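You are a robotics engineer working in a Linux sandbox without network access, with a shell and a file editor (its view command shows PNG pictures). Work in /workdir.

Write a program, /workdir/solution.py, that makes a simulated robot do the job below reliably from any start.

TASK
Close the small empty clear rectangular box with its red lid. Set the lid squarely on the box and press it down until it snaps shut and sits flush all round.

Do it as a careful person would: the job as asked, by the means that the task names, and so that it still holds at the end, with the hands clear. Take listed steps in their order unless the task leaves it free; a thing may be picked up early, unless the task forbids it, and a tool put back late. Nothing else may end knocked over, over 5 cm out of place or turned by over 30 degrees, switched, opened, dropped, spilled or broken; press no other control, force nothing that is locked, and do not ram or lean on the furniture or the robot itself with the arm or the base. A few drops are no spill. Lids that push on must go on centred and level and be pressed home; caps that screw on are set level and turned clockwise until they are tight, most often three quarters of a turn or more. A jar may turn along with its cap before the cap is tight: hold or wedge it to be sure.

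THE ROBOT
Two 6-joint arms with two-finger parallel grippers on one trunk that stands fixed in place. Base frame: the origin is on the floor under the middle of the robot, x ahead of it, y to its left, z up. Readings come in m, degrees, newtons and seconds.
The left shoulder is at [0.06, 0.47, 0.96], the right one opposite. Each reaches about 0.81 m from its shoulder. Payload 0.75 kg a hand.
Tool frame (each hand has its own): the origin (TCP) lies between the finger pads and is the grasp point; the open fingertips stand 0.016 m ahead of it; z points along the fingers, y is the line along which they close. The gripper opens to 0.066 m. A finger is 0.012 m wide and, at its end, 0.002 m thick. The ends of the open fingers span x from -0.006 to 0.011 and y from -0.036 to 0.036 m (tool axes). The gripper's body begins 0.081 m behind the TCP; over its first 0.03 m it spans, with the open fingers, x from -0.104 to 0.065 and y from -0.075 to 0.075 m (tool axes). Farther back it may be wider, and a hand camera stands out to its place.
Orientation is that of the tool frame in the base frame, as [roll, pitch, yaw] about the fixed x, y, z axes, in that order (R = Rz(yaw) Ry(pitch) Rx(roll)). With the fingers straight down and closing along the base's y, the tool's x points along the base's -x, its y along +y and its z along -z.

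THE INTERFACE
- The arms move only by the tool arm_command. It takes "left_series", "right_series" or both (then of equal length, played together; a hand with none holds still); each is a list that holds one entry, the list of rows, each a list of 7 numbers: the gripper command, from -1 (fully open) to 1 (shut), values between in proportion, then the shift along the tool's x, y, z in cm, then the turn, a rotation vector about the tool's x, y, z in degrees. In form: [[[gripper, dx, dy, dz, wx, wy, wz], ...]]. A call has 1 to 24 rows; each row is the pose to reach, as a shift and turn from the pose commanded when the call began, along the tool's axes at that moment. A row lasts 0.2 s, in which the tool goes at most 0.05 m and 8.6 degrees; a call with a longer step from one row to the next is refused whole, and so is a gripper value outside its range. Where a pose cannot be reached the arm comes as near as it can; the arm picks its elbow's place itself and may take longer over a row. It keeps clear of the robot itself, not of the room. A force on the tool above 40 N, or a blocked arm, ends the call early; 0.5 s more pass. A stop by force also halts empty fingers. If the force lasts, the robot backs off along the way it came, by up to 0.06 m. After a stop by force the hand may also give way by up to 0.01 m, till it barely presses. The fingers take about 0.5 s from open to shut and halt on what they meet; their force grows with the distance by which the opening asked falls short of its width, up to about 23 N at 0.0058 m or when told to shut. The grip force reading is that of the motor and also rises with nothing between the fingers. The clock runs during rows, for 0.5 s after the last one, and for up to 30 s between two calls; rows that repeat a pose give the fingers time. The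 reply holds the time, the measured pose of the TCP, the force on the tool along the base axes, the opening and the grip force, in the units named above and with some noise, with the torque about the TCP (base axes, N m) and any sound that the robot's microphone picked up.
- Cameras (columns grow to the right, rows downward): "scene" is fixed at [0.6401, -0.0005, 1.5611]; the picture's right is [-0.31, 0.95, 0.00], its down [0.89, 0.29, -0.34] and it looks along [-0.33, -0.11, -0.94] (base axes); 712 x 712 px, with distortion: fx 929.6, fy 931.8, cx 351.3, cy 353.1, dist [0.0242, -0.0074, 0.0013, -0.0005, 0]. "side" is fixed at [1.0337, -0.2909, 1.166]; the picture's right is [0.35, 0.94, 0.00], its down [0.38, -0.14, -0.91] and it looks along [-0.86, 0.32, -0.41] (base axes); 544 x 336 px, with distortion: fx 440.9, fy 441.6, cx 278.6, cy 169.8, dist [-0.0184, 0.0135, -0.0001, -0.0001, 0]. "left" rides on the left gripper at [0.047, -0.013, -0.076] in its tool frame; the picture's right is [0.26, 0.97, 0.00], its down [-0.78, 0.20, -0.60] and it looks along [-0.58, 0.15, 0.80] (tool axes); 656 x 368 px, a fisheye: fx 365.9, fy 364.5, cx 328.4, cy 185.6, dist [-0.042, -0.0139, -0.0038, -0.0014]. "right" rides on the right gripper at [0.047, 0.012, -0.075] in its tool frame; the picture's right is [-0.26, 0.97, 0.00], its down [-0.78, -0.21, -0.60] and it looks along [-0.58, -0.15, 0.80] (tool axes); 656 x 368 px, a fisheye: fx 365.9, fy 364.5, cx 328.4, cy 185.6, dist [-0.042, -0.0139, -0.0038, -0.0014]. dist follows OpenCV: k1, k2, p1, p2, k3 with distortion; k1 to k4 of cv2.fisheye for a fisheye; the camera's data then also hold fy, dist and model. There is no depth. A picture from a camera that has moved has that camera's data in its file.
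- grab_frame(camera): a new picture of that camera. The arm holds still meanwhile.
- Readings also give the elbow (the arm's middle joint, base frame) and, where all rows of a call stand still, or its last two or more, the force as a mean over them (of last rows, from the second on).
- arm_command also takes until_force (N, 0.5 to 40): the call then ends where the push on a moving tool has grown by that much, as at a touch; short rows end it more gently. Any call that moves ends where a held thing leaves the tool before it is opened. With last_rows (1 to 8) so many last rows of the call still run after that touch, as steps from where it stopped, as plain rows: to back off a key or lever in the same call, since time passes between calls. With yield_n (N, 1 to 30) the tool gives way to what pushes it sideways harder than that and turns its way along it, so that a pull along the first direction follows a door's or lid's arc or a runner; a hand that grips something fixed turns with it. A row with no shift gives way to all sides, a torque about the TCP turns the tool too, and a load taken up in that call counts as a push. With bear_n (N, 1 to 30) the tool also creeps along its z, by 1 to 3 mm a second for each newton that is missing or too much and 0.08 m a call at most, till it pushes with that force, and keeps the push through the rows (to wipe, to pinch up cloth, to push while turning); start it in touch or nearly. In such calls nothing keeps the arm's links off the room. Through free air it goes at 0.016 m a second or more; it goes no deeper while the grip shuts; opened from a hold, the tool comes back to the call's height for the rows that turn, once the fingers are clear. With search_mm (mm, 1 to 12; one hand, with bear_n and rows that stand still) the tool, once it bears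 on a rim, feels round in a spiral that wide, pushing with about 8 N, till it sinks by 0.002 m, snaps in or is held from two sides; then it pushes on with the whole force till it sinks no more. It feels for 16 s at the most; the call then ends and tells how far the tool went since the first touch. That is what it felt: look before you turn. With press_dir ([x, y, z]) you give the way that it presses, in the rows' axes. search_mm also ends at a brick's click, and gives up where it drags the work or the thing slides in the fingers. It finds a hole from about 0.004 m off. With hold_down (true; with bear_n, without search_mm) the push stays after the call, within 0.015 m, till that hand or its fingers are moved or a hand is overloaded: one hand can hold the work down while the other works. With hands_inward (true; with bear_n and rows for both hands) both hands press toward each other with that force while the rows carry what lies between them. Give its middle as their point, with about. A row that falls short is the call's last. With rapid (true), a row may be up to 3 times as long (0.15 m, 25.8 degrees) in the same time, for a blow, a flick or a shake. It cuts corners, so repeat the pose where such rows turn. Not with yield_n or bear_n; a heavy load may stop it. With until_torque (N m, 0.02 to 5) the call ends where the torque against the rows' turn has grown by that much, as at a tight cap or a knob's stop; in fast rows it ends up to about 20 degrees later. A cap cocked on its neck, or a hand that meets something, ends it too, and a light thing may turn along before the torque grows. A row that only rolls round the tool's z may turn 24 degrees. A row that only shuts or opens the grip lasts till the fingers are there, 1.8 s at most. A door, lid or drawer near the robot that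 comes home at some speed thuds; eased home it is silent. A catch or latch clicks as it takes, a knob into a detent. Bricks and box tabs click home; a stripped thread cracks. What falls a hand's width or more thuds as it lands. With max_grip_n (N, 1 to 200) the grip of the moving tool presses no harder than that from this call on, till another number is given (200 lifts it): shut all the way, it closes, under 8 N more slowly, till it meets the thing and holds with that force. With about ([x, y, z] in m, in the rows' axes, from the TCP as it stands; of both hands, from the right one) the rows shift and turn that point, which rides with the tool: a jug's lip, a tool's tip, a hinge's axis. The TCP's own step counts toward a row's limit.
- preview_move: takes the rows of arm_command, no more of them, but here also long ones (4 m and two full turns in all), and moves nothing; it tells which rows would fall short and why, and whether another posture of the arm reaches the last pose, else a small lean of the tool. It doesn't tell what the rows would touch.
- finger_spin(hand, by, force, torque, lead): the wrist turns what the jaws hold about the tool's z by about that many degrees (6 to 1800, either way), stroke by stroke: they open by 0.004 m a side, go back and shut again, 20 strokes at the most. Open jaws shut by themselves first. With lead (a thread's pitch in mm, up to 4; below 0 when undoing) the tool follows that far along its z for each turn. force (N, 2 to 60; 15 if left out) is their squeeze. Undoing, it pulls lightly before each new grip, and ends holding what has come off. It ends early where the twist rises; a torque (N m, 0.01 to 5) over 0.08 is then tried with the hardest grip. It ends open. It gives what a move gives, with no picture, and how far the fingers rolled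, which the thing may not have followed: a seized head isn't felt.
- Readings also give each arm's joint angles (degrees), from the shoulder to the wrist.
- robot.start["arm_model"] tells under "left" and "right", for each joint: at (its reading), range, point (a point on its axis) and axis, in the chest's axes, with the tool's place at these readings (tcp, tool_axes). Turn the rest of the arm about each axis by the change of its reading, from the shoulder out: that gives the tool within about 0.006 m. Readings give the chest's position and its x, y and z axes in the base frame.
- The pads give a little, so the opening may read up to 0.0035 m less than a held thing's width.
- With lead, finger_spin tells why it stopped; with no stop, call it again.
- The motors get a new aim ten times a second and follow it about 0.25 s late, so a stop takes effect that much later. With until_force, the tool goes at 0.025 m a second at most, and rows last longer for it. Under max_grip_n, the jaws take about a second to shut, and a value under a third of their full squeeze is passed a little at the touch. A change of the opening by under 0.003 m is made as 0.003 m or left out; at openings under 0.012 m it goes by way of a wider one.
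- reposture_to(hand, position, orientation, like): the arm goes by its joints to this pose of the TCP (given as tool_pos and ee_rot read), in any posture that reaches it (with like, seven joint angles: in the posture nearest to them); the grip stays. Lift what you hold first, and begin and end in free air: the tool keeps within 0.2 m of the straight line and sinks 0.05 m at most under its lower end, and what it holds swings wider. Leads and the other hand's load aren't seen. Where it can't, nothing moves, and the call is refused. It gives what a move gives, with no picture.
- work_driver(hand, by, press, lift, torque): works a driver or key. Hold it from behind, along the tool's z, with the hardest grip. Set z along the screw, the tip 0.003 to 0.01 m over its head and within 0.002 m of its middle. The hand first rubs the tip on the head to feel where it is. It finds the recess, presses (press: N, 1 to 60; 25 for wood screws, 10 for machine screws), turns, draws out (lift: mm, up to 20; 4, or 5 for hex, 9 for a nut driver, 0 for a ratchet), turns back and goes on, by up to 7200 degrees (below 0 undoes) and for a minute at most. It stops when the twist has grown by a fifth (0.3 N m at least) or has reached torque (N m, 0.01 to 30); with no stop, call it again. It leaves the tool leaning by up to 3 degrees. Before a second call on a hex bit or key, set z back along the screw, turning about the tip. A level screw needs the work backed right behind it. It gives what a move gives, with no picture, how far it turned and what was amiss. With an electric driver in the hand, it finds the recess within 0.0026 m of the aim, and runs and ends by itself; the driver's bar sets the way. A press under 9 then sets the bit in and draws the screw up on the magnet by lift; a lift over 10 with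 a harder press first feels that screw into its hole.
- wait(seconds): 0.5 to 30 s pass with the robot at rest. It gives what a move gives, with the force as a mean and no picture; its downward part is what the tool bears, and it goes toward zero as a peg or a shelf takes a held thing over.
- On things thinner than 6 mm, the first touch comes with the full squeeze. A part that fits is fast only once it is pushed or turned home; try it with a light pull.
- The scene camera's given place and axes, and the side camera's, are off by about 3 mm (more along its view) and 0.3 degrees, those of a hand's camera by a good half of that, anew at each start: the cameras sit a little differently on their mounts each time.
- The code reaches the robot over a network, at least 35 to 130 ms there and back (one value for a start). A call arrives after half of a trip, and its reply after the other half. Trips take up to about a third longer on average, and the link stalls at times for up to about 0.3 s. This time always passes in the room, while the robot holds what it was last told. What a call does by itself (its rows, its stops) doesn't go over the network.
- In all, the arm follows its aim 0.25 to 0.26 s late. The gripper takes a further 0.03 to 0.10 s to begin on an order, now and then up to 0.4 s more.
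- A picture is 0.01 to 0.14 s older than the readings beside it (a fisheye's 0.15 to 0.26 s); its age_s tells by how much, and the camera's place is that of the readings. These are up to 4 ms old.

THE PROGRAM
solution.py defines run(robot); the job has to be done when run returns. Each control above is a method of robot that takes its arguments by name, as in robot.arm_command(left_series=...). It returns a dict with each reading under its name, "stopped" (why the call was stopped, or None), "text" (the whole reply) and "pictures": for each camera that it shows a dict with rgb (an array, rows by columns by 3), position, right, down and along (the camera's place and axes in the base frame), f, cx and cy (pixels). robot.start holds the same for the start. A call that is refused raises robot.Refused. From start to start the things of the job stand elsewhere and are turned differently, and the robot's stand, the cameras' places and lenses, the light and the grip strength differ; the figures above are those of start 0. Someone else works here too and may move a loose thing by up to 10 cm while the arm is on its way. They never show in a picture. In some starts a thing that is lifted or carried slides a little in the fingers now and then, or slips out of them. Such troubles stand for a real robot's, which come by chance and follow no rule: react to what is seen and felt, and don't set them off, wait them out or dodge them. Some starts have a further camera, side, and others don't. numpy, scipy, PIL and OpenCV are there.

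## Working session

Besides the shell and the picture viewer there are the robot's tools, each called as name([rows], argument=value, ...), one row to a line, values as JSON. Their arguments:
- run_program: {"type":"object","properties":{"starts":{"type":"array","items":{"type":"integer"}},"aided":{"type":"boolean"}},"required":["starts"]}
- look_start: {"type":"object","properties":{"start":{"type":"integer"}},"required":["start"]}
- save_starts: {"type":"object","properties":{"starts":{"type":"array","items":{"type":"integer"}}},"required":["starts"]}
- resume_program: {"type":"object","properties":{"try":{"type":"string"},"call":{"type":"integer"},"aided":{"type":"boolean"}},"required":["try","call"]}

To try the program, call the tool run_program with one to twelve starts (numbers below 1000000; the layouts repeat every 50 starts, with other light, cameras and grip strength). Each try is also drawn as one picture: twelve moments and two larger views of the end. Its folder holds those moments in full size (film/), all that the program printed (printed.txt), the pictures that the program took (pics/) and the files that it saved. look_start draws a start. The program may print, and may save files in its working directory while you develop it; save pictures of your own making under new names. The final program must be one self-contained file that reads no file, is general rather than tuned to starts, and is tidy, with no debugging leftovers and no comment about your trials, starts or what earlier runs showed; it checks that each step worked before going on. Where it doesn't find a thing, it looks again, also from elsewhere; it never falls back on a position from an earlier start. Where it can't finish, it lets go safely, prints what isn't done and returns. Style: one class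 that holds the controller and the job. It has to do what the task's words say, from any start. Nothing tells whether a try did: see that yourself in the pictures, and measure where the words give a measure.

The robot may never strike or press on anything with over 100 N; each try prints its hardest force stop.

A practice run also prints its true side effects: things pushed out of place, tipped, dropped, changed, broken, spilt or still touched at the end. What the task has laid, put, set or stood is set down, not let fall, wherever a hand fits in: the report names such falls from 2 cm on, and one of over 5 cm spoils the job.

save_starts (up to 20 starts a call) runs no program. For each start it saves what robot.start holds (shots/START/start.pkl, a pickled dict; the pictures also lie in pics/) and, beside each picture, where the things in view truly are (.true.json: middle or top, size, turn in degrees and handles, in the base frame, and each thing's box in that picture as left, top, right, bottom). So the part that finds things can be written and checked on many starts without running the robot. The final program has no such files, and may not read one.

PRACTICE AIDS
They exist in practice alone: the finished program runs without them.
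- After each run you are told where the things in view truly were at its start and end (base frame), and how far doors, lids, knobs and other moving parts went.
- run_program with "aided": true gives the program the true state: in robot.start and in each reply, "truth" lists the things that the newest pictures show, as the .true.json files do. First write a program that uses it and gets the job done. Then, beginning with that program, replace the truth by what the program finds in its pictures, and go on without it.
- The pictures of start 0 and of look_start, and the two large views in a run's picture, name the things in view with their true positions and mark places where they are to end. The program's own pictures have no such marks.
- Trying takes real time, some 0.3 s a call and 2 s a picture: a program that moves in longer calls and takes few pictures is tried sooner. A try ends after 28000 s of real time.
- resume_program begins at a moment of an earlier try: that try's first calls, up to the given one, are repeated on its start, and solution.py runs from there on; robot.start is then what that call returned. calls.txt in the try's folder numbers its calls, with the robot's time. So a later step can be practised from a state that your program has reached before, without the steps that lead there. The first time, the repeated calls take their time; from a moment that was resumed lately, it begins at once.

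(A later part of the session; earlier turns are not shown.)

View /workdir/v.png

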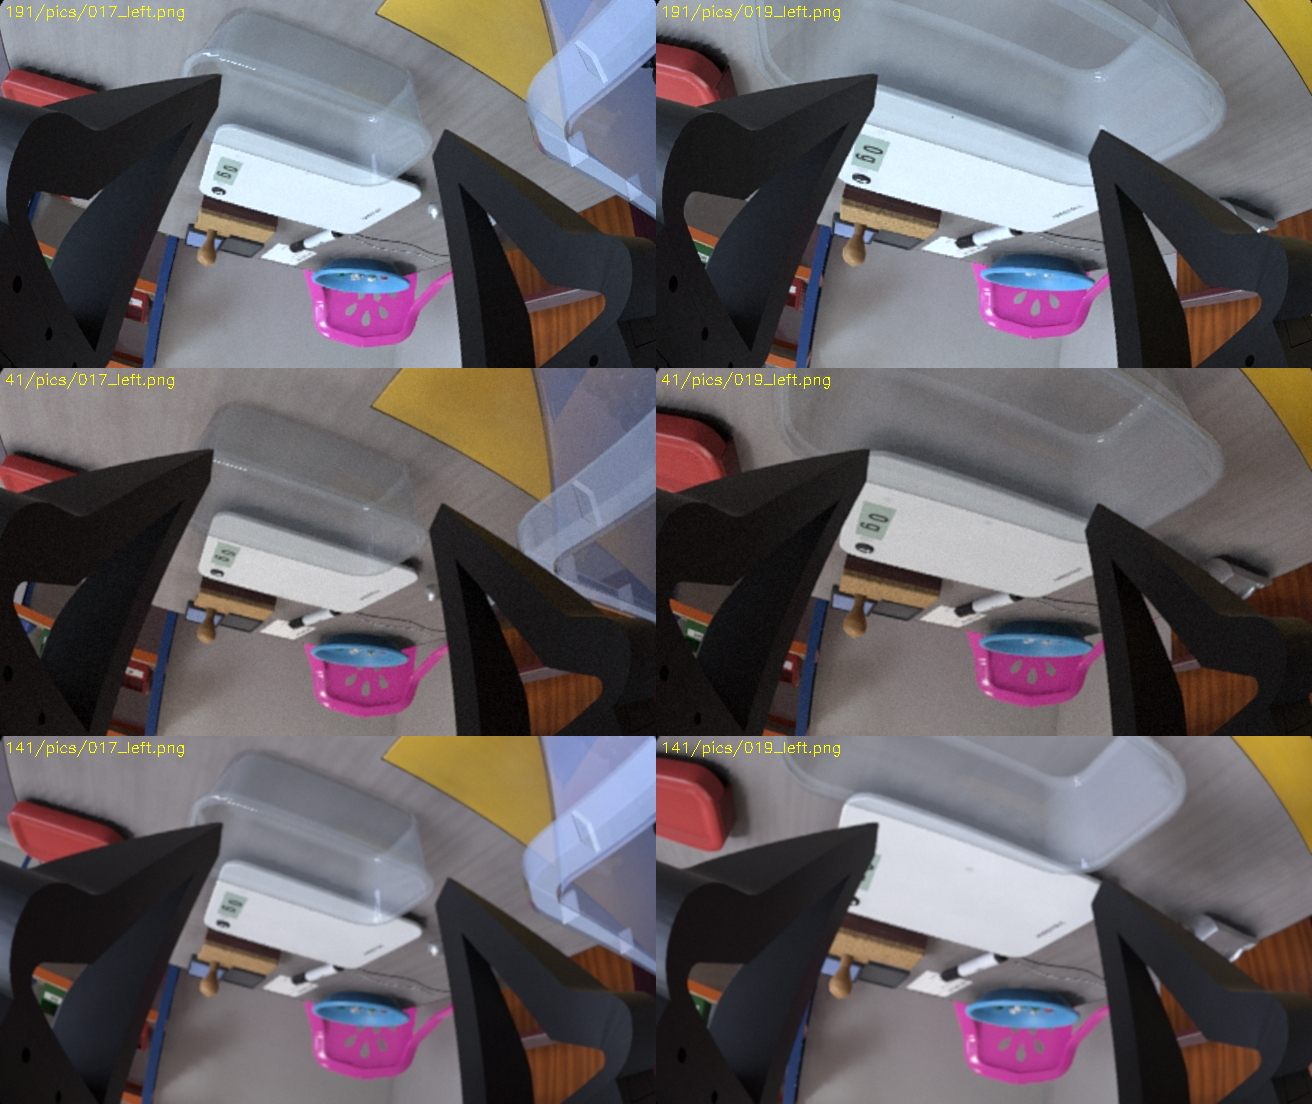

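```bash
cd /workdir && wc -l core.py final_a.py && cat core.py | sed -n 1,420p
```

```text
  1063 core.py
  1049 final_a.py
  2112 total
"""Close the clear box with its red lid.

The lid is wider than the gripper opens, so it is pinched by the edges of one of its end tabs.
Poses are 4 x 4 matrices in metres; small differences between poses are in mm and degrees.
"""
import itertools
from contextlib import suppress
from operator import itemgetter
from types import SimpleNamespace

import cv2
import numpy as np
from numpy.linalg import inv, norm
from scipy.ndimage import gaussian_filter
from scipy.spatial import ConvexHull
from scipy.spatial.transform import Rotation


def pose(shift=(0, 0, 0), turn=(0, 0, 0)):
    """The pose with this origin and this rotation vector."""
    matrix = np.eye(4)
    matrix[:3, :3] = cv2.Rodrigues(np.radians(np.array(turn, float)))[0]
    matrix[:3, 3] = shift
    return matrix


def apply(matrix, points):
    return np.asarray(points) @ matrix[:3, :3].T + matrix[:3, 3]


def unit(vectors):
    return vectors / norm(vectors, axis=-1, keepdims=True)


def between(start, end):
    """The shift and the turn, in the outer frame's axes, that lead from one pose to another."""
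    turn = Rotation.from_matrix(end[:3, :3] @ start[:3, :3].T).as_rotvec(degrees=True)
    return np.r_[1000 * (end[:3, 3] - start[:3, 3]), turn]


def moved(start, step):
    """The pose that such a shift and turn lead to."""
    return pose(start[:3, 3] + np.asarray(step[:3]) / 1000, step[3:]) @ pose(-start[:3, 3]) @ start


def raised(start, height):
    return pose((0, 0, height)) @ start


def levelled(start, height=None):
    """The level pose that has the same place and heading, at another height if one is given."""
    place = start[:3, 3] if height is None else (*start[:2, 3], height)
    return pose(place, (0, 0, np.degrees(np.arctan2(start[1, 0], start[0, 0]))))


def tilt(matrix):
    return np.degrees(np.arccos(np.clip(matrix[2, 2], -1, 1)))


def ring(length, width, radius, height, spacing):
    """Points round a level rounded rectangle, and their outward directions."""
    a, b, arc = length / 2 - radius, width / 2 - radius, radius * np.pi / 2
    count = round((a + b + arc) / spacing)
    run = (np.arange(count) + 0.5) * (a + b + arc) / count
    angle = np.clip((run - b) / radius, 0, np.pi / 2)
    out = np.c_[np.cos(angle), np.sin(angle), np.zeros(count)]
    points = np.c_[a - np.maximum(run - b - arc, 0), np.minimum(run, b), np.full(count, height)]
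    return [np.vstack([q, q[::-1] * [-1, 1, 1], q * [-1, -1, 1], q[::-1] * [1, -1, 1]])
            for q in (points + radius * out, out)]


class BoxCloser:
    # The lid's frame lies in the middle of its skirt's lower edge, x along its length.
    LID = (0.170, 0.098, 0.030)
    LID_HEIGHT, LID_FLOOR, TAB_DROP, TAB_WIDTH = 0.017, 0.013, 0.010, 0.050
    # The box's frame is that of a lid lying loose in its seat. The rim is a round bead.
    RIM, RIM_HEIGHT, BEAD = (0.157, 0.085, 0.0235), 0.0055, (0.0025, 0.0035)
    SEAT_HEIGHT = 0.052
    # The lid is carried, and its held end hooked over the rim, with its far end raised by this angle.
    LEAN = 10

    # The corners of a fingertip in the tool's frame, and the tool with its fingers down.
    TIP_FRONT, TIP_REAR = np.array([-0.0013, 0, 0.016]), np.array([0.009, 0, 0.016])
    OPEN, AJAR, SHUT = -1.0, -0.85, 1.0
    DOWN, ABOUT_FACE = pose(turn=(0, 180, 0)), pose(turn=(0, 0, 180))
    # How far each joint stops short of its aim, going down and going up, and how much that may differ.
    LAG, LAG_RANGE = np.array([[-0.15, -1.6, -0.1, 0, -0.5, 0], [0.15, 0.7, 0.5, 0, -0.1, 0]]), (0.5, 1.3, 1.2, 2, 2, 2)
    PITCHES = (26, 22, 18, 14, 10)
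    SAFE_HEIGHT, HAND_OVER_COST = 0.22, 3
    MIDDLE = np.array([0.45, 0, 0])  # Both hands reach well here.
    # The hand's camera, and the (x, z) that it has to stay ahead of or above: the robot's own platform.
    LENS, PLATFORM = np.array([0.047, 0, -0.075]), (0.195, 0.845)
    # Points up the front and rear edges of both fingers when they are ajar, the four tips first.
    FINGERS = np.array([(x + run * dx, side * (0.03 + run * dy), 0.016 - run) for run in np.arange(0, 0.06, 0.005)
                        for x, dx, dy in ((-0.0013, -0.18, 0), (0.009, 0.235, 0.32)) for side in (1, -1)])

    def __init__(self, robot):
        self.robot, self.reading = robot, robot.start
        self.arms = [self.make_arm(name) for name in ("right", "left")]
        self.lid_parts = self.make_lid()
        self.table = self.box = self.lid = self.spot = self.holder = None
        self.placed = self.snapped = self.box_stayed = False
        self.pulls = self.troubles = self.hitches = 0
        self.shoved = np.zeros(3)  # About how far the hands have moved the box.

    def call(self, control, **arguments):
        try:
            reply = getattr(self.robot, control)(**arguments)
        except self.robot.Refused as refusal:
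            raise RuntimeError(f"a call was refused: {refusal}") from refusal
        self.snapped |= any(line.startswith("heard") and "snap" in line for line in reply["text"].splitlines())
        return reply

    # ---- Arms ----

    def make_arm(self, name):
        model, used = self.reading["arm_model"][name], [0, 1, 3, 4, 5, 6]
        chest = np.array(self.reading["chest position"])
        home = pose(chest + model["tcp"], Rotation.from_matrix(np.transpose(model["tool_axes"])).as_rotvec(degrees=True))
        arm = SimpleNamespace(
            name=name, used=used, home=home, zero=np.array(model["at"])[used], limits=np.array(model["range"])[used],
            points=np.array(model["point"])[used] + chest, axes=unit(np.array(model["axis"])[used]),
            lag=self.LAG.copy(), way=np.zeros(6, int), offsets=np.zeros(6), bias=np.eye(4), mount=None,
            grip=self.OPEN, held=None, setbacks=[], knocks=[])
        arm.aim = self.read_pose(arm)
        return arm

    def read_pose(self, arm):
        turn = Rotation.from_euler("xyz", self.reading[arm.name + "_ee_rot"], degrees=True)
        return pose(self.reading[arm.name + "_tool_pos"], turn.as_rotvec(degrees=True))

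    def tool(self, arm):
        """Where the tool is: its reading, put right by what the cameras have shown."""
        return self.forward(arm, self.joints(arm) + arm.offsets)[0] @ arm.bias

    def calibrate(self, arm, tool):
        """Take this for the tool's true pose. Most of the difference is put down to the joints."""
        angles = self.joints(arm)
        read, jacobian = self.forward(arm, angles)
        weighted, prior = jacobian.T / np.repeat([4, 0.7], 3) ** 2, np.diag(np.array([1, 1, 1.5, 2.5, 2.5, 2.5]) ** -2)
        arm.offsets = np.linalg.solve(weighted @ jacobian + prior, weighted @ between(read, tool))
        arm.bias = inv(self.forward(arm, angles + arm.offsets)[0]) @ tool

    def joints(self, arm):
        angles = np.array(self.reading[arm.name + "_joint angles"])[arm.used]
        exact = self.inverse(arm, self.read_pose(arm), angles)
        return angles if exact is None else exact

    @staticmethod
    def forward(arm, angles):
        """The tool's pose at these joint angles, and its Jacobian."""
        link, axes, points = np.eye(4), [], []
        for axis, point, angle in zip(arm.axes, arm.points, angles - arm.zero):
            axes.append(link[:3, :3] @ axis)
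            points.append(apply(link, point))
            turn = pose(turn=axis * angle)
            turn[:3, 3] = point - turn[:3, :3] @ point
            link = link @ turn
        tool = link @ arm.home
        return tool, np.c_[np.radians(1000 * np.cross(axes, tool[:3, 3] - points)), axes].T

    @staticmethod
    def reach(arm, tool):
        """The way from the shoulder to the wrist."""
        return apply(tool @ inv(arm.home), arm.points[4]) - arm.points[1]

    def inverse(self, arm, goal, near=None):
        """Joint angles for a pose, or None. With no posture to be near to, the wrist bends down."""
        wrist = self.reach(arm, goal)
        if norm(wrist) > 0.61:
            return None
        angles = near
        if near is None:
            waist = np.degrees(np.arctan2(wrist[1], wrist[0]))
            heading = np.degrees(np.arctan2(-goal[1, 0], -goal[0, 0]))
            side = np.sign(arm.axes[0, 2])
            angles = np.array([side * waist, 20, 90, 0, 60, (side * (waist - heading) + 180) % 360 - 180])
        weights = np.array([1, 1, 1, 3, 3, 3])
        for _ in range(30):
            tool, jacobian = self.forward(arm, angles)
            error, jacobian = between(tool, goal) * weights, jacobian * weights[:, None]
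            if norm(error) < 0.05:
                if near is None and angles[4] < 0:
                    angles = (angles * [1, 1, 1, 1, -1, 1] + [180, 180, 180, 0, 180, 0]) % 360 - 180
                return angles if np.all((angles > arm.limits[:, 0]) & (angles < arm.limits[:, 1])) else None
            step = np.linalg.solve(jacobian.T @ jacobian + 0.01 * np.eye(6), jacobian.T @ error)
            angles = angles + step * min(1, 25 / abs(step).max())
        return None

    def send(self, arm, aims):
        """Command a series of tool poses, as they read."""
        rows = [arm.aim]
        for aim in aims:
            start, step = rows[-1], between(rows[-1], aim)
            count = int(max(norm(step[:3]) / 45, norm(step[3:]) / 8)) + 1
            rows += [moved(start, step * (k + 1) / count) for k in range(count)]
        for first in range(1, len(rows), 24):
            part = rows[first:first + 24]
            steps = [between(np.eye(4), inv(arm.aim) @ row) / [10, 10, 10, 1, 1, 1] for row in part]
            series = {arm.name + "_series": [[[arm.grip, *step.tolist()] for step in steps]]}
            self.reading = self.call("arm_command", **series)
            arm.aim = part[-1]
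            if self.reading["stopped"]:
                arm.aim = self.read_pose(arm)
                if "left the tool" not in self.reading["stopped"]:
                    arm.knocks.append(aims[-1])
                raise RuntimeError(f"the {arm.name} arm was stopped: {self.reading['stopped']}")
            if "out of reach" in self.reading["text"]:
                arm.aim = self.forward(arm, self.joints(arm) + self.LAG[arm.way, np.arange(6)])[0]
                arm.knocks.append(aims[-1])
                raise RuntimeError(f"the {arm.name} arm fell short of its aim")

    @staticmethod
    def eased(count):
        """Parts of a way of so many strides, with a gentle start and end: the soft joints overshoot otherwise."""
        strides = np.r_[0.5, np.ones(count - 1), 0.4, 0.1]
        return np.cumsum(strides) / strides.sum()

    def follow(self, arm, postures, learn=False):
        """Pass through joint postures. Each joint is aimed past its goal by the lag that it has shown."""
        last, aims, each = self.joints(arm), [], np.arange(6)
        moving = abs(postures - last).max(0) > 0.05
        for posture in postures:
            arm.way = np.where(moving, posture > last, arm.way)
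            aimed, last = posture + arm.lag[arm.way, each], posture
            aims.append(self.forward(arm, aimed)[0])
        self.send(arm, aims + aims[-1:])
        if learn:
            change = np.clip(last - self.joints(arm), -1.5, 1.5)
            arm.lag[arm.way[:3], each[:3]] += (change * moving)[:3]
            arm.lag[:, 3:] += 0.4 * change[3:]
            arm.lag = np.clip(arm.lag, self.LAG - self.LAG_RANGE, self.LAG + self.LAG_RANGE)

    def move(self, arm, goal, stride=20, about=np.eye(4), learn=False):
        """Move a frame that rides with the tool straight to a pose, at most stride mm a row."""
        start = self.tool(arm) @ about
        step, postures = between(start, goal), [self.joints(arm) + arm.offsets]
        for part in self.eased(int(max(norm(step[:3]), 5 * norm(step[3:])) / stride) + 1):
            postures.append(self.inverse(arm, moved(start, step * part) @ inv(arm.bias @ about), postures[-1]))
            if postures[-1] is None:
                raise RuntimeError(f"the {arm.name} arm cannot reach along that way")
        self.follow(arm, postures[1:] - arm.offsets, learn)

    def settle(self, arm, goal, tolerance, stride=10, about=np.eye(4), tries=5):
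        """Move until the frame is within so many mm of the pose."""
        for _ in range(tries):
            self.move(arm, goal, stride, about, learn=True)
            error = between(self.tool(arm) @ about, goal)
            left = np.hypot(norm(error[:3]), norm(error[3:]))
            if left < tolerance or (left > 10 and self.bearing(arm) > 20):
                break
        if left > 10:
            arm.knocks.append(goal @ inv(about))
            raise RuntimeError(f"something holds the {arm.name} arm back")

    def drawn_in(self, arm, tool, most):
        """This pose, nearer to the shoulder if the arm would be stretched farther than so many metres."""
        wrist = self.reach(arm, tool)
        return pose(unit(wrist) * min(0, most - norm(wrist))) @ tool

    def aloft(self, arm, tool):
        """The pose above this one at a safe height."""
        height = 0.96 if self.table is None else self.table + self.SAFE_HEIGHT
        return self.drawn_in(arm, raised(tool, max(0, height - tool[2, 3])), 0.56)

    def travel(self, arm, goal):
        """Take an empty hand to a pose by way of a safe height, and open it there."""
        arm.offsets, arm.bias = np.zeros(6), np.eye(4)
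        here, above = self.tool(arm), self.aloft(arm, goal)
        if self.aloft(arm, here)[2, 3] > here[2, 3] + 0.02:
            self.move(arm, self.aloft(arm, here), 30)
        start, end, arm.grip = self.joints(arm), self.inverse(arm, above), self.OPEN
        if end is None:
            raise RuntimeError(f"the {arm.name} arm cannot reach that place")
        self.follow(arm, start + np.outer(self.eased(int(abs(end - start).max() / 5) + 1), end - start))
        if not np.allclose(above, goal):
            self.move(arm, goal, 25)

    def park(self, arm):
        goal = pose((0.33, 0.96 * arm.points[1, 1], 1.02)) @ self.DOWN
        if norm(between(self.tool(arm), goal)[:3]) > 40:
            self.travel(arm, goal)

    def free_arms(self):
        return [arm for arm in self.arms if arm is not self.holder]

    def park_arms(self):
        for arm in self.free_arms():
            self.park(arm)

    def swing(self, arm, angle):
        """Turn the whole arm outward about its base."""
        turn = np.eye(6)[0] * angle * np.sign(arm.points[1, 1] * arm.axes[0, 2])
        self.follow(arm, self.joints(arm) + np.outer(self.eased(round(abs(angle) / 2.5)), turn))

    def set_grip(self, arm, grip):
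        arm.grip = grip
        self.send(arm, [arm.aim] * 5)

    def bearing(self, arm):
        return self.reading[arm.name + "_wrist_force"][2]

    def holds_tab(self, arm):
        return -0.0035 < self.reading[arm.name + "_finger_gap"] - self.TAB_WIDTH < 0.0005

    # ---- Pictures ----

    def look(self, camera):
        """A new picture; a hand's camera is placed by the corrected tool pose."""
        view = self.make_view(self.call("grab_frame", camera=camera)["pictures"][camera])
        for arm in self.arms:
            if arm.name == camera:
                view.pose = inv(self.read_pose(arm)) @ view.pose
                if arm.mount is None and arm.grip == self.OPEN:
                    tips = self.fit(view, np.eye(4), self.finger_outline, self.dark_edges, (22, 12, 6, 3, 3), (3, 0.15))
                    arm.mount = inv(tips.pose) if tips.share > 0.8 else None
                view.pose = (np.eye(4) if arm.mount is None else arm.mount) @ view.pose
                self.mask_fingers(view, self.reading[camera + "_finger_gap"])
                view.pose = self.tool(arm) @ view.pose
        return view

    def mask_fingers(self, view, gap):
        runs = np.linspace(0, 4, 9)[:, None]
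        for side in (1, -1):
            edges = [self.TIP_FRONT + runs * [-0.0036, 0, -0.02], self.TIP_REAR + runs * [0.0047, 0.0064 * side, -0.02]]
            finger = np.vstack([edges[0], edges[1] + [0, 0.002 * side, 0]]) + [0, side * gap / 2, 0]
            view.clear &= ~self.region(view, finger, 4)

    def region(self, view, points, margin):
        """The pixels that a convex thing covers, grown or shrunk by a margin."""
        mask = np.zeros(view.clear.shape, np.uint8)
        cv2.fillConvexPoly(mask, cv2.convexHull(self.project(view, points).round().astype(np.int32)), 1)
        return (cv2.dilate if margin > 0 else cv2.erode)(mask, np.ones((2 * abs(margin) + 1,) * 2)) > 0

    def lid_colour(self, view, lid):
        """How much each pixel's colour is one that the lid shows in this picture; glare turns it pale."""
        red, green, blue = cv2.split(view.rgb)
        bins = np.clip([green / 12, (red - green) / 3 + 4, (green - blue) / 3 + 10], 0, 21).astype(int)
        bins, points = np.ravel_multi_index(bins, (22,) * 3), apply(lid, np.vstack(self.lid_parts))
        inside, around = self.region(view, points, -5), self.region(view, points, 60) & ~self.region(view, points, 16)
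        own, other = (gaussian_filter(np.bincount(bins[mask & view.clear], minlength=22 ** 3).reshape(22, 22, 22) / 1.0, 0.7)
                      for mask in (inside, around))
        learnt = (own / (own + 2 * other + 0.5)).ravel()[bins] * (red - green > 12)
        return np.maximum(view.red, 0.3 * learnt).astype(np.float32)

    @staticmethod
    def make_view(picture):
        axes = Rotation.from_matrix(np.transpose([picture["right"], picture["down"], picture["along"]]))
        rgb = cv2.GaussianBlur(np.asarray(picture["rgb"], np.float32), (0, 0), 0.6)
        red, green, blue = cv2.split(rgb)
        off_hue = np.maximum(abs(green - blue) - 0.15 * (red - green), 0)  # Orange and pink are not the lid's red.
        fisheye = picture.get("model") == "fisheye"
        return SimpleNamespace(
            pose=pose(picture["position"], axes.as_rotvec(degrees=True)), rgb=rgb,
            least=0.6 if fisheye else 1,  # This much of an outline counts, even if less of it is in view.
            clear=np.pad(np.ones(np.array(red.shape) - 10, bool), 5),
            red=np.maximum(red - green - 2 * off_hue, 0) / (red + green + 25), blue=np.log(blue + 20), light=rgb.max(2),
            focal=np.array([picture["f"], picture.get("fy", picture["f"])]), centre=np.array([picture["cx"], picture["cy"]]),
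            dist=np.array(picture.get("dist", np.zeros(5)), float), fisheye=fisheye)

    @staticmethod
    def project(view, points):
        x, y, z = np.moveaxis(apply(inv(view.pose), points), -1, 0)
        d = view.dist
        if view.fisheye:
            radius = np.hypot(x, y) + 1e-12
            angle = np.minimum(np.arctan2(radius, z), 1.3)
            gain = angle * np.polyval([*d[::-1], 1], angle ** 2) / radius
            u, v = x * gain, y * gain
        else:
            x, y = np.clip([x, y] / np.maximum(z, 1e-3), -1, 1)
            square = x * x + y * y
            gain = np.polyval([d[4], d[1], d[0], 1], square) + 2 * (d[2] * y + d[3] * x)
            u, v = x * gain + d[3] * square, y * gain + d[2] * square
        return np.stack([u, v], -1) * view.focal + view.centre

    @staticmethod
    def sample(image, pixels):
        return cv2.remap(image, pixels.astype(np.float32), None, cv2.INTER_LINEAR, borderMode=cv2.BORDER_REPLICATE)

    @staticmethod
    def in_picture(view, pixels):
        columns, rows = np.moveaxis(np.clip(pixels, 0, np.array(view.clear.shape[::-1]) - 1).astype(int), -1, 0)
        return view.clear[rows, columns]

    # ---- Outlines: points as seen from an eye in the thing's frame, and the directions across them ----

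    def make_lid(self):
        layers = [(0, 0)] + [(0.0035 * (1 - np.cos(a)), self.LID_HEIGHT - 0.0039 * (1 - np.sin(a)))
                             for a in np.radians([0, 30, 60, 90])]
        body = [ring(*(np.array(self.LID) - inset * np.array([2, 2, 1])), z, 0.004)[0] for inset, z in layers]
        end, side = self.LID[0] / 2, self.TAB_WIDTH / 2
        tab = np.array(list(itertools.product((end - 0.002, end), (-side, side), (-self.TAB_DROP, 0.012))))
        return [np.vstack(body), tab, tab * [-1, 1, 1]]

    def lid_outline(self, eye):
        ahead = -unit(eye)
        right = unit(np.cross(ahead, [0.3, 0.5, 0.81]))

        def flat(points):
            return (points - eye) @ np.c_[right, np.cross(ahead, right)] / ((points - eye) @ ahead)[:, None]

        hulls = [ConvexHull(flat(part)) for part in self.lid_parts]
        points, normals = [], []
        for part, hull, spacing in zip(self.lid_parts, hulls, (0.004, 0.002, 0.002)):
            corners = part[hull.vertices]
            sides = np.roll(corners, -1, 0) - corners
            lengths = norm(np.cross(sides, unit(corners - eye)), axis=1)
            runs = np.r_[0, np.cumsum(lengths)]
            marks = np.arange(spacing / 2, runs[-1], spacing)
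            k = np.searchsorted(runs, marks) - 1
            point = corners[k] + sides[k] * ((marks - runs[k]) / lengths[k])[:, None]
            normal = unit(np.cross(sides[k], point - eye))
            normal *= np.sign(np.sum(normal * (point - part.mean(0)), 1))[:, None]
            beside = np.c_[flat(point + 0.0005 * normal), np.ones(len(point))]
            free = np.all([(beside @ other.equations.T).max(1) > 0 for other in hulls], 0)
            free &= (point[:, 2] > -1e-4) | (norm(eye) < 0.45)  # From high above, the tabs look dark rather than red.
            points.append(point[free])
            normals.append(normal[free])
        return np.vstack(points), np.vstack(normals)
```

```bash
cd /workdir && sed -n 420,760p core.py
```

```text
        return np.vstack(points), np.vstack(normals)

    def box_outline(self, eye):
        points, out = ring(*self.RIM, self.RIM_HEIGHT, 0.003)
        return points, unit(np.cross(np.cross([0, 0, 1], out), points - eye))

    def finger_outline(self, eye):
        points, normals = [], []
        for side in (1, -1):
            front, rear = (corner + [0, 0.033 * side, 0] for corner in (self.TIP_FRONT, self.TIP_REAR))
            for start, edge in ((front, [-0.0036, 0, -0.02]), (front, rear - front), (rear, [0.0047, 0.0064 * side, -0.02])):
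                normal = unit(np.cross(edge, start - eye))
                normal *= np.sign(normal @ (start - (front + rear) / 2 + [0, 0, 0.01]))
                points.append(start + np.outer(np.linspace(0.15, 0.85, 8), edge))
                normals.append(np.tile(normal, (8, 1)))
        return np.vstack(points), np.vstack(normals)

    # ---- Edge finders: read(image, d) gives the picture d pixels across each outline point ----

    @staticmethod
    def peak(scores, offsets):
        k = np.clip(scores.argmax(1), 1, len(offsets) - 2)
        before, best, after = (scores[np.arange(len(k)), k + i] for i in (-1, 0, 1))
        fine = np.clip(0.5 * (after - before) / np.maximum(2 * best - before - after, 1e-6), -1, 1)
        return offsets[k] + fine * (offsets[1] - offsets[0]), best

    def red_edges(self, view, read, offsets, scale, normals):
        inner, inside, outside, outer = (read(view.lid, offsets + d) for d in (-3, -2, 2, 3))
        scores = (inside - outside) * (inner > 0.13) * (outer < 0.16) * (1 - 0.3 * abs(offsets) / offsets[-1])
        rough, found = offsets[scores.argmax(1)], scores.max(1) > 0.06
        colours = read(view.rgb, rough[:, None] + np.arange(-3, 3.1, 0.5))
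        lid, beyond = colours[:, :2].mean(1, keepdims=True), colours[:, -2:].mean(1, keepdims=True)
        cover = np.sum((colours - beyond) * (lid - beyond), 2) / (np.sum((lid - beyond) ** 2, 2) + 1e-6)
        if found.any() and not view.fisheye:  # Something far darker than the lid may be an arm in front of it.
            found &= (beyond.max((1, 2)) > 0.4 * np.median(lid[found, 0, 0])) | (offsets[-1] < 6)
        return rough + (np.clip(cover, -0.1, 1.1).sum(1) - 6.5) / 2, found

    def bead_edges(self, view, read, offsets, scale, normals):
        half = 1000 * (np.interp(abs(normals[:, 2]), (0, 1), self.BEAD) * scale)[:, None]
        blur = np.clip(0.3 * half, 1, 1.5)
        falls = [read(view.blue, offsets + side * (half - blur)) - read(view.blue, offsets + side * (half + blur))
                 for side in (1, -1)]
        offset, best = self.peak(np.sqrt(np.prod(np.clip(falls, 0, 0.12) + 0.01, 0)), offsets)
        return offset, best > 0.03

    def dark_edges(self, view, read, offsets, scale, normals):
        deep, inside, outside = (read(view.light, offsets + d) for d in (-4, -1.5, 1.5))
        darkest = inside.min(1, keepdims=True)
        offset, best = self.peak((outside - inside) / (darkest + 20) * np.minimum(1, (darkest + 40) / (deep + 1)), offsets)
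        return offset, best > 0.25

    # ---- Finding things ----

    def fit(self, view, guess, outline, edges, reaches, slack):
        """Pull an outline onto the edges within so many pixels of it.

        slack is how far off the guess may be, as (mm, degrees) or for all six freedoms. Returns the pose,
        its information matrix and the share of the outline that lies on edges.
        """
        place, prior = guess, np.diag(np.repeat(slack, 6 // len(slack)) ** -2.0)
        for reach in reaches:
            points, normals = outline(apply(inv(place), view.pose[:3, 3]))
            points, normals = apply(place, points), normals @ place[:3, :3].T
            pixels = self.project(view, points)
            across = self.project(view, points + normals / 1000) - pixels
            scale = norm(across, axis=1) + 1e-9
            across /= scale[:, None]

            def read(image, distance):
                return self.sample(image, pixels[:, None] + across[:, None] * distance[..., None])

            offset, found = edges(view, read, np.arange(-reach, reach + 0.1, 0.5), scale, normals)
            found &= self.in_picture(view, pixels + across * offset[:, None])
            jacobian = np.c_[normals, np.radians(1000 * np.cross(points - place[:3, 3], normals))] * scale[:, None]
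            step, spread = np.zeros(6), max(0.4, reach / 5)
            for patience in (4, 2, 1, 1):
                weights = found / (spread ** 2 + ((offset - jacobian @ step) / patience) ** 2) / 1.5
                information = jacobian.T @ (jacobian * weights[:, None])
                step = np.linalg.solve(information + prior, jacobian.T @ (weights * offset) + prior @ between(place, guess))
            place = moved(place, step)
        visible = max(self.in_picture(view, pixels).sum(), len(pixels) * view.least)
        share = np.sum(found & (abs(offset - jacobian @ step) < 1)) / visible
        return SimpleNamespace(pose=place, information=information, share=share)

    def fit_lid(self, view, guesses, reach=25, slack=(20, 10)):
        reaches = [r for r in (40, 25, 15, 8, 5) if r <= reach] + [3, 3]
        view.lid = view.red
        fits = [self.fit(view, guess, self.lid_outline, self.red_edges, reaches, slack) for guess in guesses]
        best = max(fits, key=lambda fit: fit.share)
        if best.share < 0.9 and view.fisheye:
            view.lid = self.lid_colour(view, best.pose)
            fits += [self.fit(view, guess, self.lid_outline, self.red_edges, reaches, slack) for guess in (best.pose, guesses[0])]
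        return max(fits, key=lambda fit: fit.share)

    def fit_box(self, view, guess, slack, reaches=(15, 10, 6, 4, 3)):
        return self.fit(view, guess, self.box_outline, self.bead_edges, reaches, slack)

    def search(self, view, image, shape, height, band):
        """Scored places for a level rounded rectangle that is bright in the image, or has a bright band for a rim."""
        cell, margin = 0.002, 45
        x, y = np.meshgrid(np.arange(0.1, 0.85, cell), np.arange(-0.5, 0.5, cell), indexing="ij")
        pixels = self.project(view, np.stack([x, y, np.full_like(x, height)], -1))
        plan, seen = self.sample(cv2.GaussianBlur(image, (0, 0), 0.8), pixels), self.in_picture(view, pixels)
        falls = []
        for angle in np.arange(24) * np.pi / 12:
            shift = np.float32([[1, 0, -2.5 * np.sin(angle)], [0, 1, -2.5 * np.cos(angle)]])
            beside = cv2.warpAffine(plan, shift, plan.shape[::-1], borderMode=cv2.BORDER_REPLICATE)
            falls.append(np.tanh((plan - beside) / 0.05) * seen)
        if band:
            falls = [0.35 * a + 0.15 * b + 0.5 * np.minimum(a, b) for a, b in zip(falls, falls[12:] + falls[:12])]
        points, out = ring(*shape, 0, 0.007)
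        rows, columns = np.array(plan.shape) - 2 * margin
        found = []
        for yaw in range(0, 180, 3):
            turn = pose(turn=(0, 0, yaw))
            cells = np.round(apply(turn, points)[:, :2] / cell).astype(int) + margin
            ways = np.round((np.arctan2(out[:, 1], out[:, 0]) + np.radians(yaw)) * 12 / np.pi).astype(int) % 24
            scores = sum(falls[way][i:i + rows, j:j + columns] for (i, j), way in zip(cells, ways)) / len(points)
            at = tuple(np.array(np.unravel_index(scores.argmax(), scores.shape)) + margin)
            found.append((scores.max(), pose((x[at], y[at], height)) @ turn))
        return sorted(found, key=itemgetter(0), reverse=True)

    def find_lid(self, view):
        heights = np.arange(0.66, 0.87, 0.03) if self.table is None else self.table + np.array([0.02, 0.045, 0.07])
        shape, image = np.array(self.LID) - [0.005, 0.005, 0.0025], np.clip(view.red, 0.12, 0.3)
        _, place = max((self.search(view, image, shape, height, False)[0] for height in heights), key=itemgetter(0))
        place = raised(place, -self.LID_HEIGHT / 2)
        guesses = [place @ pose(turn=turn) for turn in ((0, 0, 0), (25, 0, 0), (-25, 0, 0), (0, 20, 0), (0, -20, 0))]
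        for _ in range(2):
            leaning = self.fit_lid(view, guesses, 15, (30, 15))
            level = self.fit_lid(view, [place, levelled(leaning.pose)], 15, (30, 30, 30, 0.3, 0.3, 10))
            place, guesses = levelled(level.pose), [leaning.pose, level.pose]
        support = self.box if self.placed or self.snapped else self.spot
        rests = support is None or (level.share > 0.8 and abs(level.pose - support)[2, 3] < 0.009)
        lid = level if not view.fisheye and (rests or level.share > leaning.share - 0.05) else leaning
        return lid.pose if lid.share > 0.55 and heights[0] - 0.04 < lid.pose[2, 3] < heights[-1] + 0.02 else None

    def find_box(self, view):
        slack, options = (15, 5) if view.fisheye else (10, 10, 6, 0.1, 0.1, 5), []
        view.clear &= view.red < 0.2
        for score, place in self.search(view, view.blue, self.RIM, self.table + self.SEAT_HEIGHT + self.RIM_HEIGHT, True)[:8]:
            box = self.fit_box(view, raised(place, -self.RIM_HEIGHT), slack, (8, 5, 3, 3))
            options.append((score + box.share, box.pose))
        score, box = max(options, key=itemgetter(0))
        return box if score > 1.08 else None

    def correct(self, arm, supposed, seen):
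        """Put the tool's pose right, as far as a fit tells where a thing that rides with it truly is."""
        tool, lever = self.tool(arm), np.eye(6)
        lever[:3, 3:] = np.radians(1000 * np.cross(np.eye(3), supposed[:3, 3] - tool[:3, 3])).T
        weight, prior = lever.T @ seen.information / 4, np.diag(np.array([20, 20, 6, 0.5, 0.5, 6]) ** -2)
        step = np.linalg.solve(weight @ lever + prior, weight @ between(supposed, seen.pose))
        self.calibrate(arm, moved(tool, step))

    # ---- Planning ----

    def grasp(self, pitch, depth=0.0):
        """The tool's pose in the frame of a lid that it holds by the tab at -x.

        With no depth the fingertips end just above the tab's lower edge. Their front edges touch the
        skirt, and their front corners reach in under it, the farther the more the fingers lean.
        """
        turn = pose(turn=(0, -pitch, 0)) @ self.DOWN
        front, rear = apply(turn, [self.TIP_FRONT, self.TIP_REAR])
        below = min(0.006, self.TAB_DROP - (front[2] - rear[2])) + depth
        return pose((0.0002 * pitch - self.LID[0] / 2, 0, -below) - front) @ turn

    def hover(self, ahead, height, lean=LEAN):
        """The lid's pose in the box's frame, with the held end so far ahead of its place and above it."""
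        end = self.LID[0] / 2
        return pose((ahead - end, 0, height), (0, -lean, 0)) @ pose((end, 0, 0))

    def carried(self, lid, lean=LEAN):
        return levelled(lid, self.box[2, 3] + 0.07) @ pose(turn=(0, -lean, 0))

    def lifted(self, arm, grasp, lid):
        """The pose that a lid is lifted to before it is carried."""
        return self.drawn_in(arm, self.carried(lid) @ grasp, 0.575) @ inv(grasp)

    def strain(self, arm, tools):
        """How awkward a series of tool poses is for an arm; infinite if it cannot follow them."""
        worst, angles = 0, None
        for tool in tools:
            angles = self.inverse(arm, tool, angles)
            ahead, above = apply(tool, self.LENS)[::2] - self.PLATFORM
            room = ahead + max(above, 0)
            if angles is None or angles[4] < 6 or angles[2] < 35 or room < 0:
                return np.inf
            excess = [(64 - angles[2]) / 11, (22 - angles[4]) / 7, (0.025 - room) / 0.012,
                      *(20 - (arm.limits[:, 1] - angles)) / 8, *(20 - (angles - arm.limits[:, 0])) / 8]
            setbacks = sum(norm(between(tool, place) * [1, 1, 0.5, 15, 15, 15]) < 60 for place in arm.setbacks)
            knocks = sum(norm(between(tool, place) * [1, 1, 0.5, 2, 2, 2]) < 70 for place in arm.knocks)
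            worst = max(worst, np.sum(np.maximum(excess, 0) ** 2) + 2 * setbacks + 40 * knocks)
        return worst if worst < 80 else np.inf

    def grasp_depth(self, lid, pitch):
        """How deep the fingertips may go at a tab without meeting the table that the lid rests on."""
        lowest = apply(lid, np.vstack(self.lid_parts))[:, 2].min()
        floor = lowest if lowest < self.table + 0.02 else self.table
        return min(0.001 * (not self.lies_flat(lid)), apply(lid @ self.grasp(pitch), self.FINGERS[:4])[:, 2].min() - floor)

    def gap_to_box(self, tool):
        """How far the fingers at this pose stay from the box's rim and the walls below it."""
        gaps = apply(inv(self.box) @ tool, self.FINGERS)[:, None] - ring(*self.RIM, self.RIM_HEIGHT, 0.004)[0]
        return norm(np.maximum(gaps, [-1, -1, 0]), axis=2).min() - self.BEAD[1]

    def leg(self, arm, grasp, start, *ends):
        """The strain of carrying the lid from one pose to others."""
        first = self.lifted(arm, grasp, start)
        step = between(first, self.carried(ends[0]))
        way = [*ends, *(moved(first, step * part) for part in (1, 0.66, 0.33, 0)), start]
        return self.strain(arm, [lid @ grasp for lid in way]) + (step[5] / 150) ** 2

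    def plan(self, arm, grasp, lid, limit=np.inf):
        """The cheapest way to the box with this hold: (cost, next pose of the lid, taker, taker's pitch)."""
        seats, hook = (self.box, self.box @ self.ABOUT_FACE), self.hover(-0.008, 0.007)
        best = min(((self.leg(arm, grasp, lid, seat, seat @ hook), seat, None, None) for seat in seats), key=itemgetter(0))
        other = self.arms[arm is self.arms[0]]
        places = [lid[:3, 3] + part * (self.box - lid)[:3, 3] for part in (0.45, 0.9)] + [self.MIDDLE]
        for place, heading, lean in itertools.product(places, range(0, 360, 20), (self.LEAN, 0)):
            if min(best[0], limit) < self.HAND_OVER_COST:
                break
            meeting = self.carried(pose(place, (0, 0, heading)), lean)
            first = self.HAND_OVER_COST + self.leg(arm, grasp, lid, meeting)
            for seat, pitch in itertools.product(seats, self.PITCHES):
                crowding = max(0, tilt(grasp) - pitch - 150)  # The two hands meet unless they lean apart.
                cost = first + self.pitch_cost(pitch) + crowding ** 2
                if cost < min(best[0], limit):
                    cost += self.leg(other, self.grasp(pitch), meeting @ self.ABOUT_FACE, seat, seat @ hook)
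                    best = min(best, (cost, meeting, other, pitch), key=itemgetter(0))
        return best

    @staticmethod
    def pitch_cost(pitch):
        return ((pitch - 23) / 7) ** 2

    def plan_pick(self):
        """The cheapest pick: (cost, arm, the lid's pose with the tab to take at -x, the fingers' pitch)."""
        best = (np.inf, None, None, None)
        for pitch, arm, lid in itertools.product(self.PITCHES, self.arms, (self.lid, self.lid @ self.ABOUT_FACE)):
            depth = self.grasp_depth(lid, pitch)
            grasp, way = self.grasp(pitch, depth), ((0, 0), (0.011, 0.006), (0.015, 0.025), (pitch / 750, 0.07))
            tools = [lid @ pose((-back, 0, up)) @ grasp for back, up in way]
            excess = [-depth / 0.0012, (0.005 - min(map(self.gap_to_box, tools))) / 0.002, (150 - tilt(tools[0])) / 5]
            cost = self.strain(arm, tools) + self.pitch_cost(pitch) + np.sum(np.maximum(excess, 0) ** 2)
            if cost < best[0]:
                cost += self.plan(arm, grasp, lid, best[0] - cost)[0]
                best = min(best, (cost, arm, lid, pitch), key=itemgetter(0))
        return best

    def free_place(self, arm):
        """Where the held lid can be laid: where it was found, across the box or, failing these, right below."""
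        lid, spot = self.tool(arm) @ arm.held, pose((0.01, 0, 0)) @ self.spot
        across = [self.box @ pose((0, 0, self.RIM_HEIGHT + self.BEAD[1]), (0, 0, angle)) for angle in (60, 90, 120)]
        taken = np.all(abs(apply(inv(self.box) @ spot, self.lid_parts[0])[:, :2]) < np.array(self.RIM[:2]) / 2, 1).any()
        over_box = norm((lid - self.box)[:2, 3]) < 0.09
        options = [(50, levelled(lid, (across[0] if over_box else spot)[2, 3]))]
        for extra, place in [(100 * taken, spot)] + [(5, place) for place in across]:
            for end in (place, place @ self.ABOUT_FACE):
                options.append((extra + self.leg(arm, inv(arm.held), lid, end), end))
        return min(options, key=itemgetter(0))[1]

    def plan_touch(self, point):
        """The handier arm, its pose with the shut fingertips at a point, and a pose for looking at that point."""
        options = []
        for arm, pitch in itertools.product(self.free_arms(), (20, 27, 34)):
            reach = unit((point - arm.points[1]) * [1, 1, 0])
            turn = pose(turn=(0, 0, np.degrees(np.arctan2(reach[1], reach[0])))) @ pose(turn=(0, -pitch, 0)) @ self.DOWN
            tool = pose(point) @ turn @ pose(-self.TIP_REAR)
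            cost = self.strain(arm, [tool, raised(tool, 0.06)]) + self.pitch_cost(pitch)
            options.append((cost, arm, tool, pose([0, 0, 0.07] - 0.003 * pitch * reach) @ tool))
        return min(options, key=itemgetter(0))[1:]

    # ---- Sighting ----

    def scout(self, finder):
        """Look for a thing with the free hands: from high above first, then from close by."""
        for arm in self.free_arms():
            found = None
            for outward in (0.06, 0.24):
                with suppress(RuntimeError):
                    self.travel(arm, pose((0.27, outward * np.sign(arm.points[1, 1]), 1.04)) @ self.DOWN)
                    view = self.look(arm.name)
                    rough = finder(view)
                    if rough is not None:
                        self.travel(arm, pose(rough[:3, 3] - apply(view.pose, (0, 0, 0.28))) @ self.tool(arm))
                        view = self.look(arm.name)
                        found = finder(view)
                if found is not None:
                    break
            hand = self.tool(arm)[:3, 3]
            self.park(arm)
            if found is not None:  # A small lean is the hand's, not the thing's.
                turn = between(found, levelled(found))[3:] * (tilt(found) < 10)
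                return pose(hand, turn) @ pose(-hand) @ found
        return None

    def locate_box(self, view, insist):
        """Take the box's place from the scene camera's picture; returns whether it is in there."""
        box = in_view = self.find_box(view)
        if box is None and insist:
            box = self.scout(self.find_box)
        if box is not None:
            self.box = levelled(box, self.table + self.SEAT_HEIGHT)
        elif insist:
            raise RuntimeError("the box is not to be seen")
        return in_view is not None

    def check_box(self):
        """Find the box anew and note whether it has stayed in its place; returns its shift."""
        before = self.box
        in_view = self.locate_box(self.look("scene"), insist=True)
        self.box_stayed = in_view and min(norm(between(self.box, seat)) for seat in (before, before @ self.ABOUT_FACE)) < 4
        return (self.box - before)[:3, 3]

    def survey(self):
        """With the arms out of the way, find the lid, and the box unless the lid covers it."""
        self.park_arms()
        view = self.look("scene")
        self.lid = self.find_lid(view)
        if self.lid is None:
            self.lid = self.scout(self.find_lid)
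        if self.lid is None:
            raise RuntimeError("the lid is not to be seen")
        if self.table is None:
            self.table, self.spot = self.lid[2, 3] - self.TAB_DROP, levelled(self.lid)
        if self.lies_flat(self.lid):
            self.lid = levelled(self.lid, self.spot[2, 3])
        self.placed = (self.placed or self.snapped) and (self.box - self.lid)[2, 3] < 0.016 and tilt(self.lid) < 8
        if not self.placed:
            self.locate_box(view, insist=self.box is None or self.lies_flat(self.lid))

    def lies_flat(self, lid):
        return lid[2, 3] < self.table + 0.022 and tilt(lid) < 7

    def sight_lid(self, arm, lid, wide=False):
        """Look at the lid from a hand, and correct that hand by it. Returns the lid's pose."""
        shifts = itertools.product((0, -0.03, 0.03), repeat=2) if wide else [(0, 0)]
        seen = self.fit_lid(self.look(arm.name), [lid @ pose((x, y, 0)) for x, y in shifts], 40 if wide else 25)
        error = between(seen.pose, lid)
        allowance = min(1 + 0.5 * self.troubles, 2) if wide else 0.6
```

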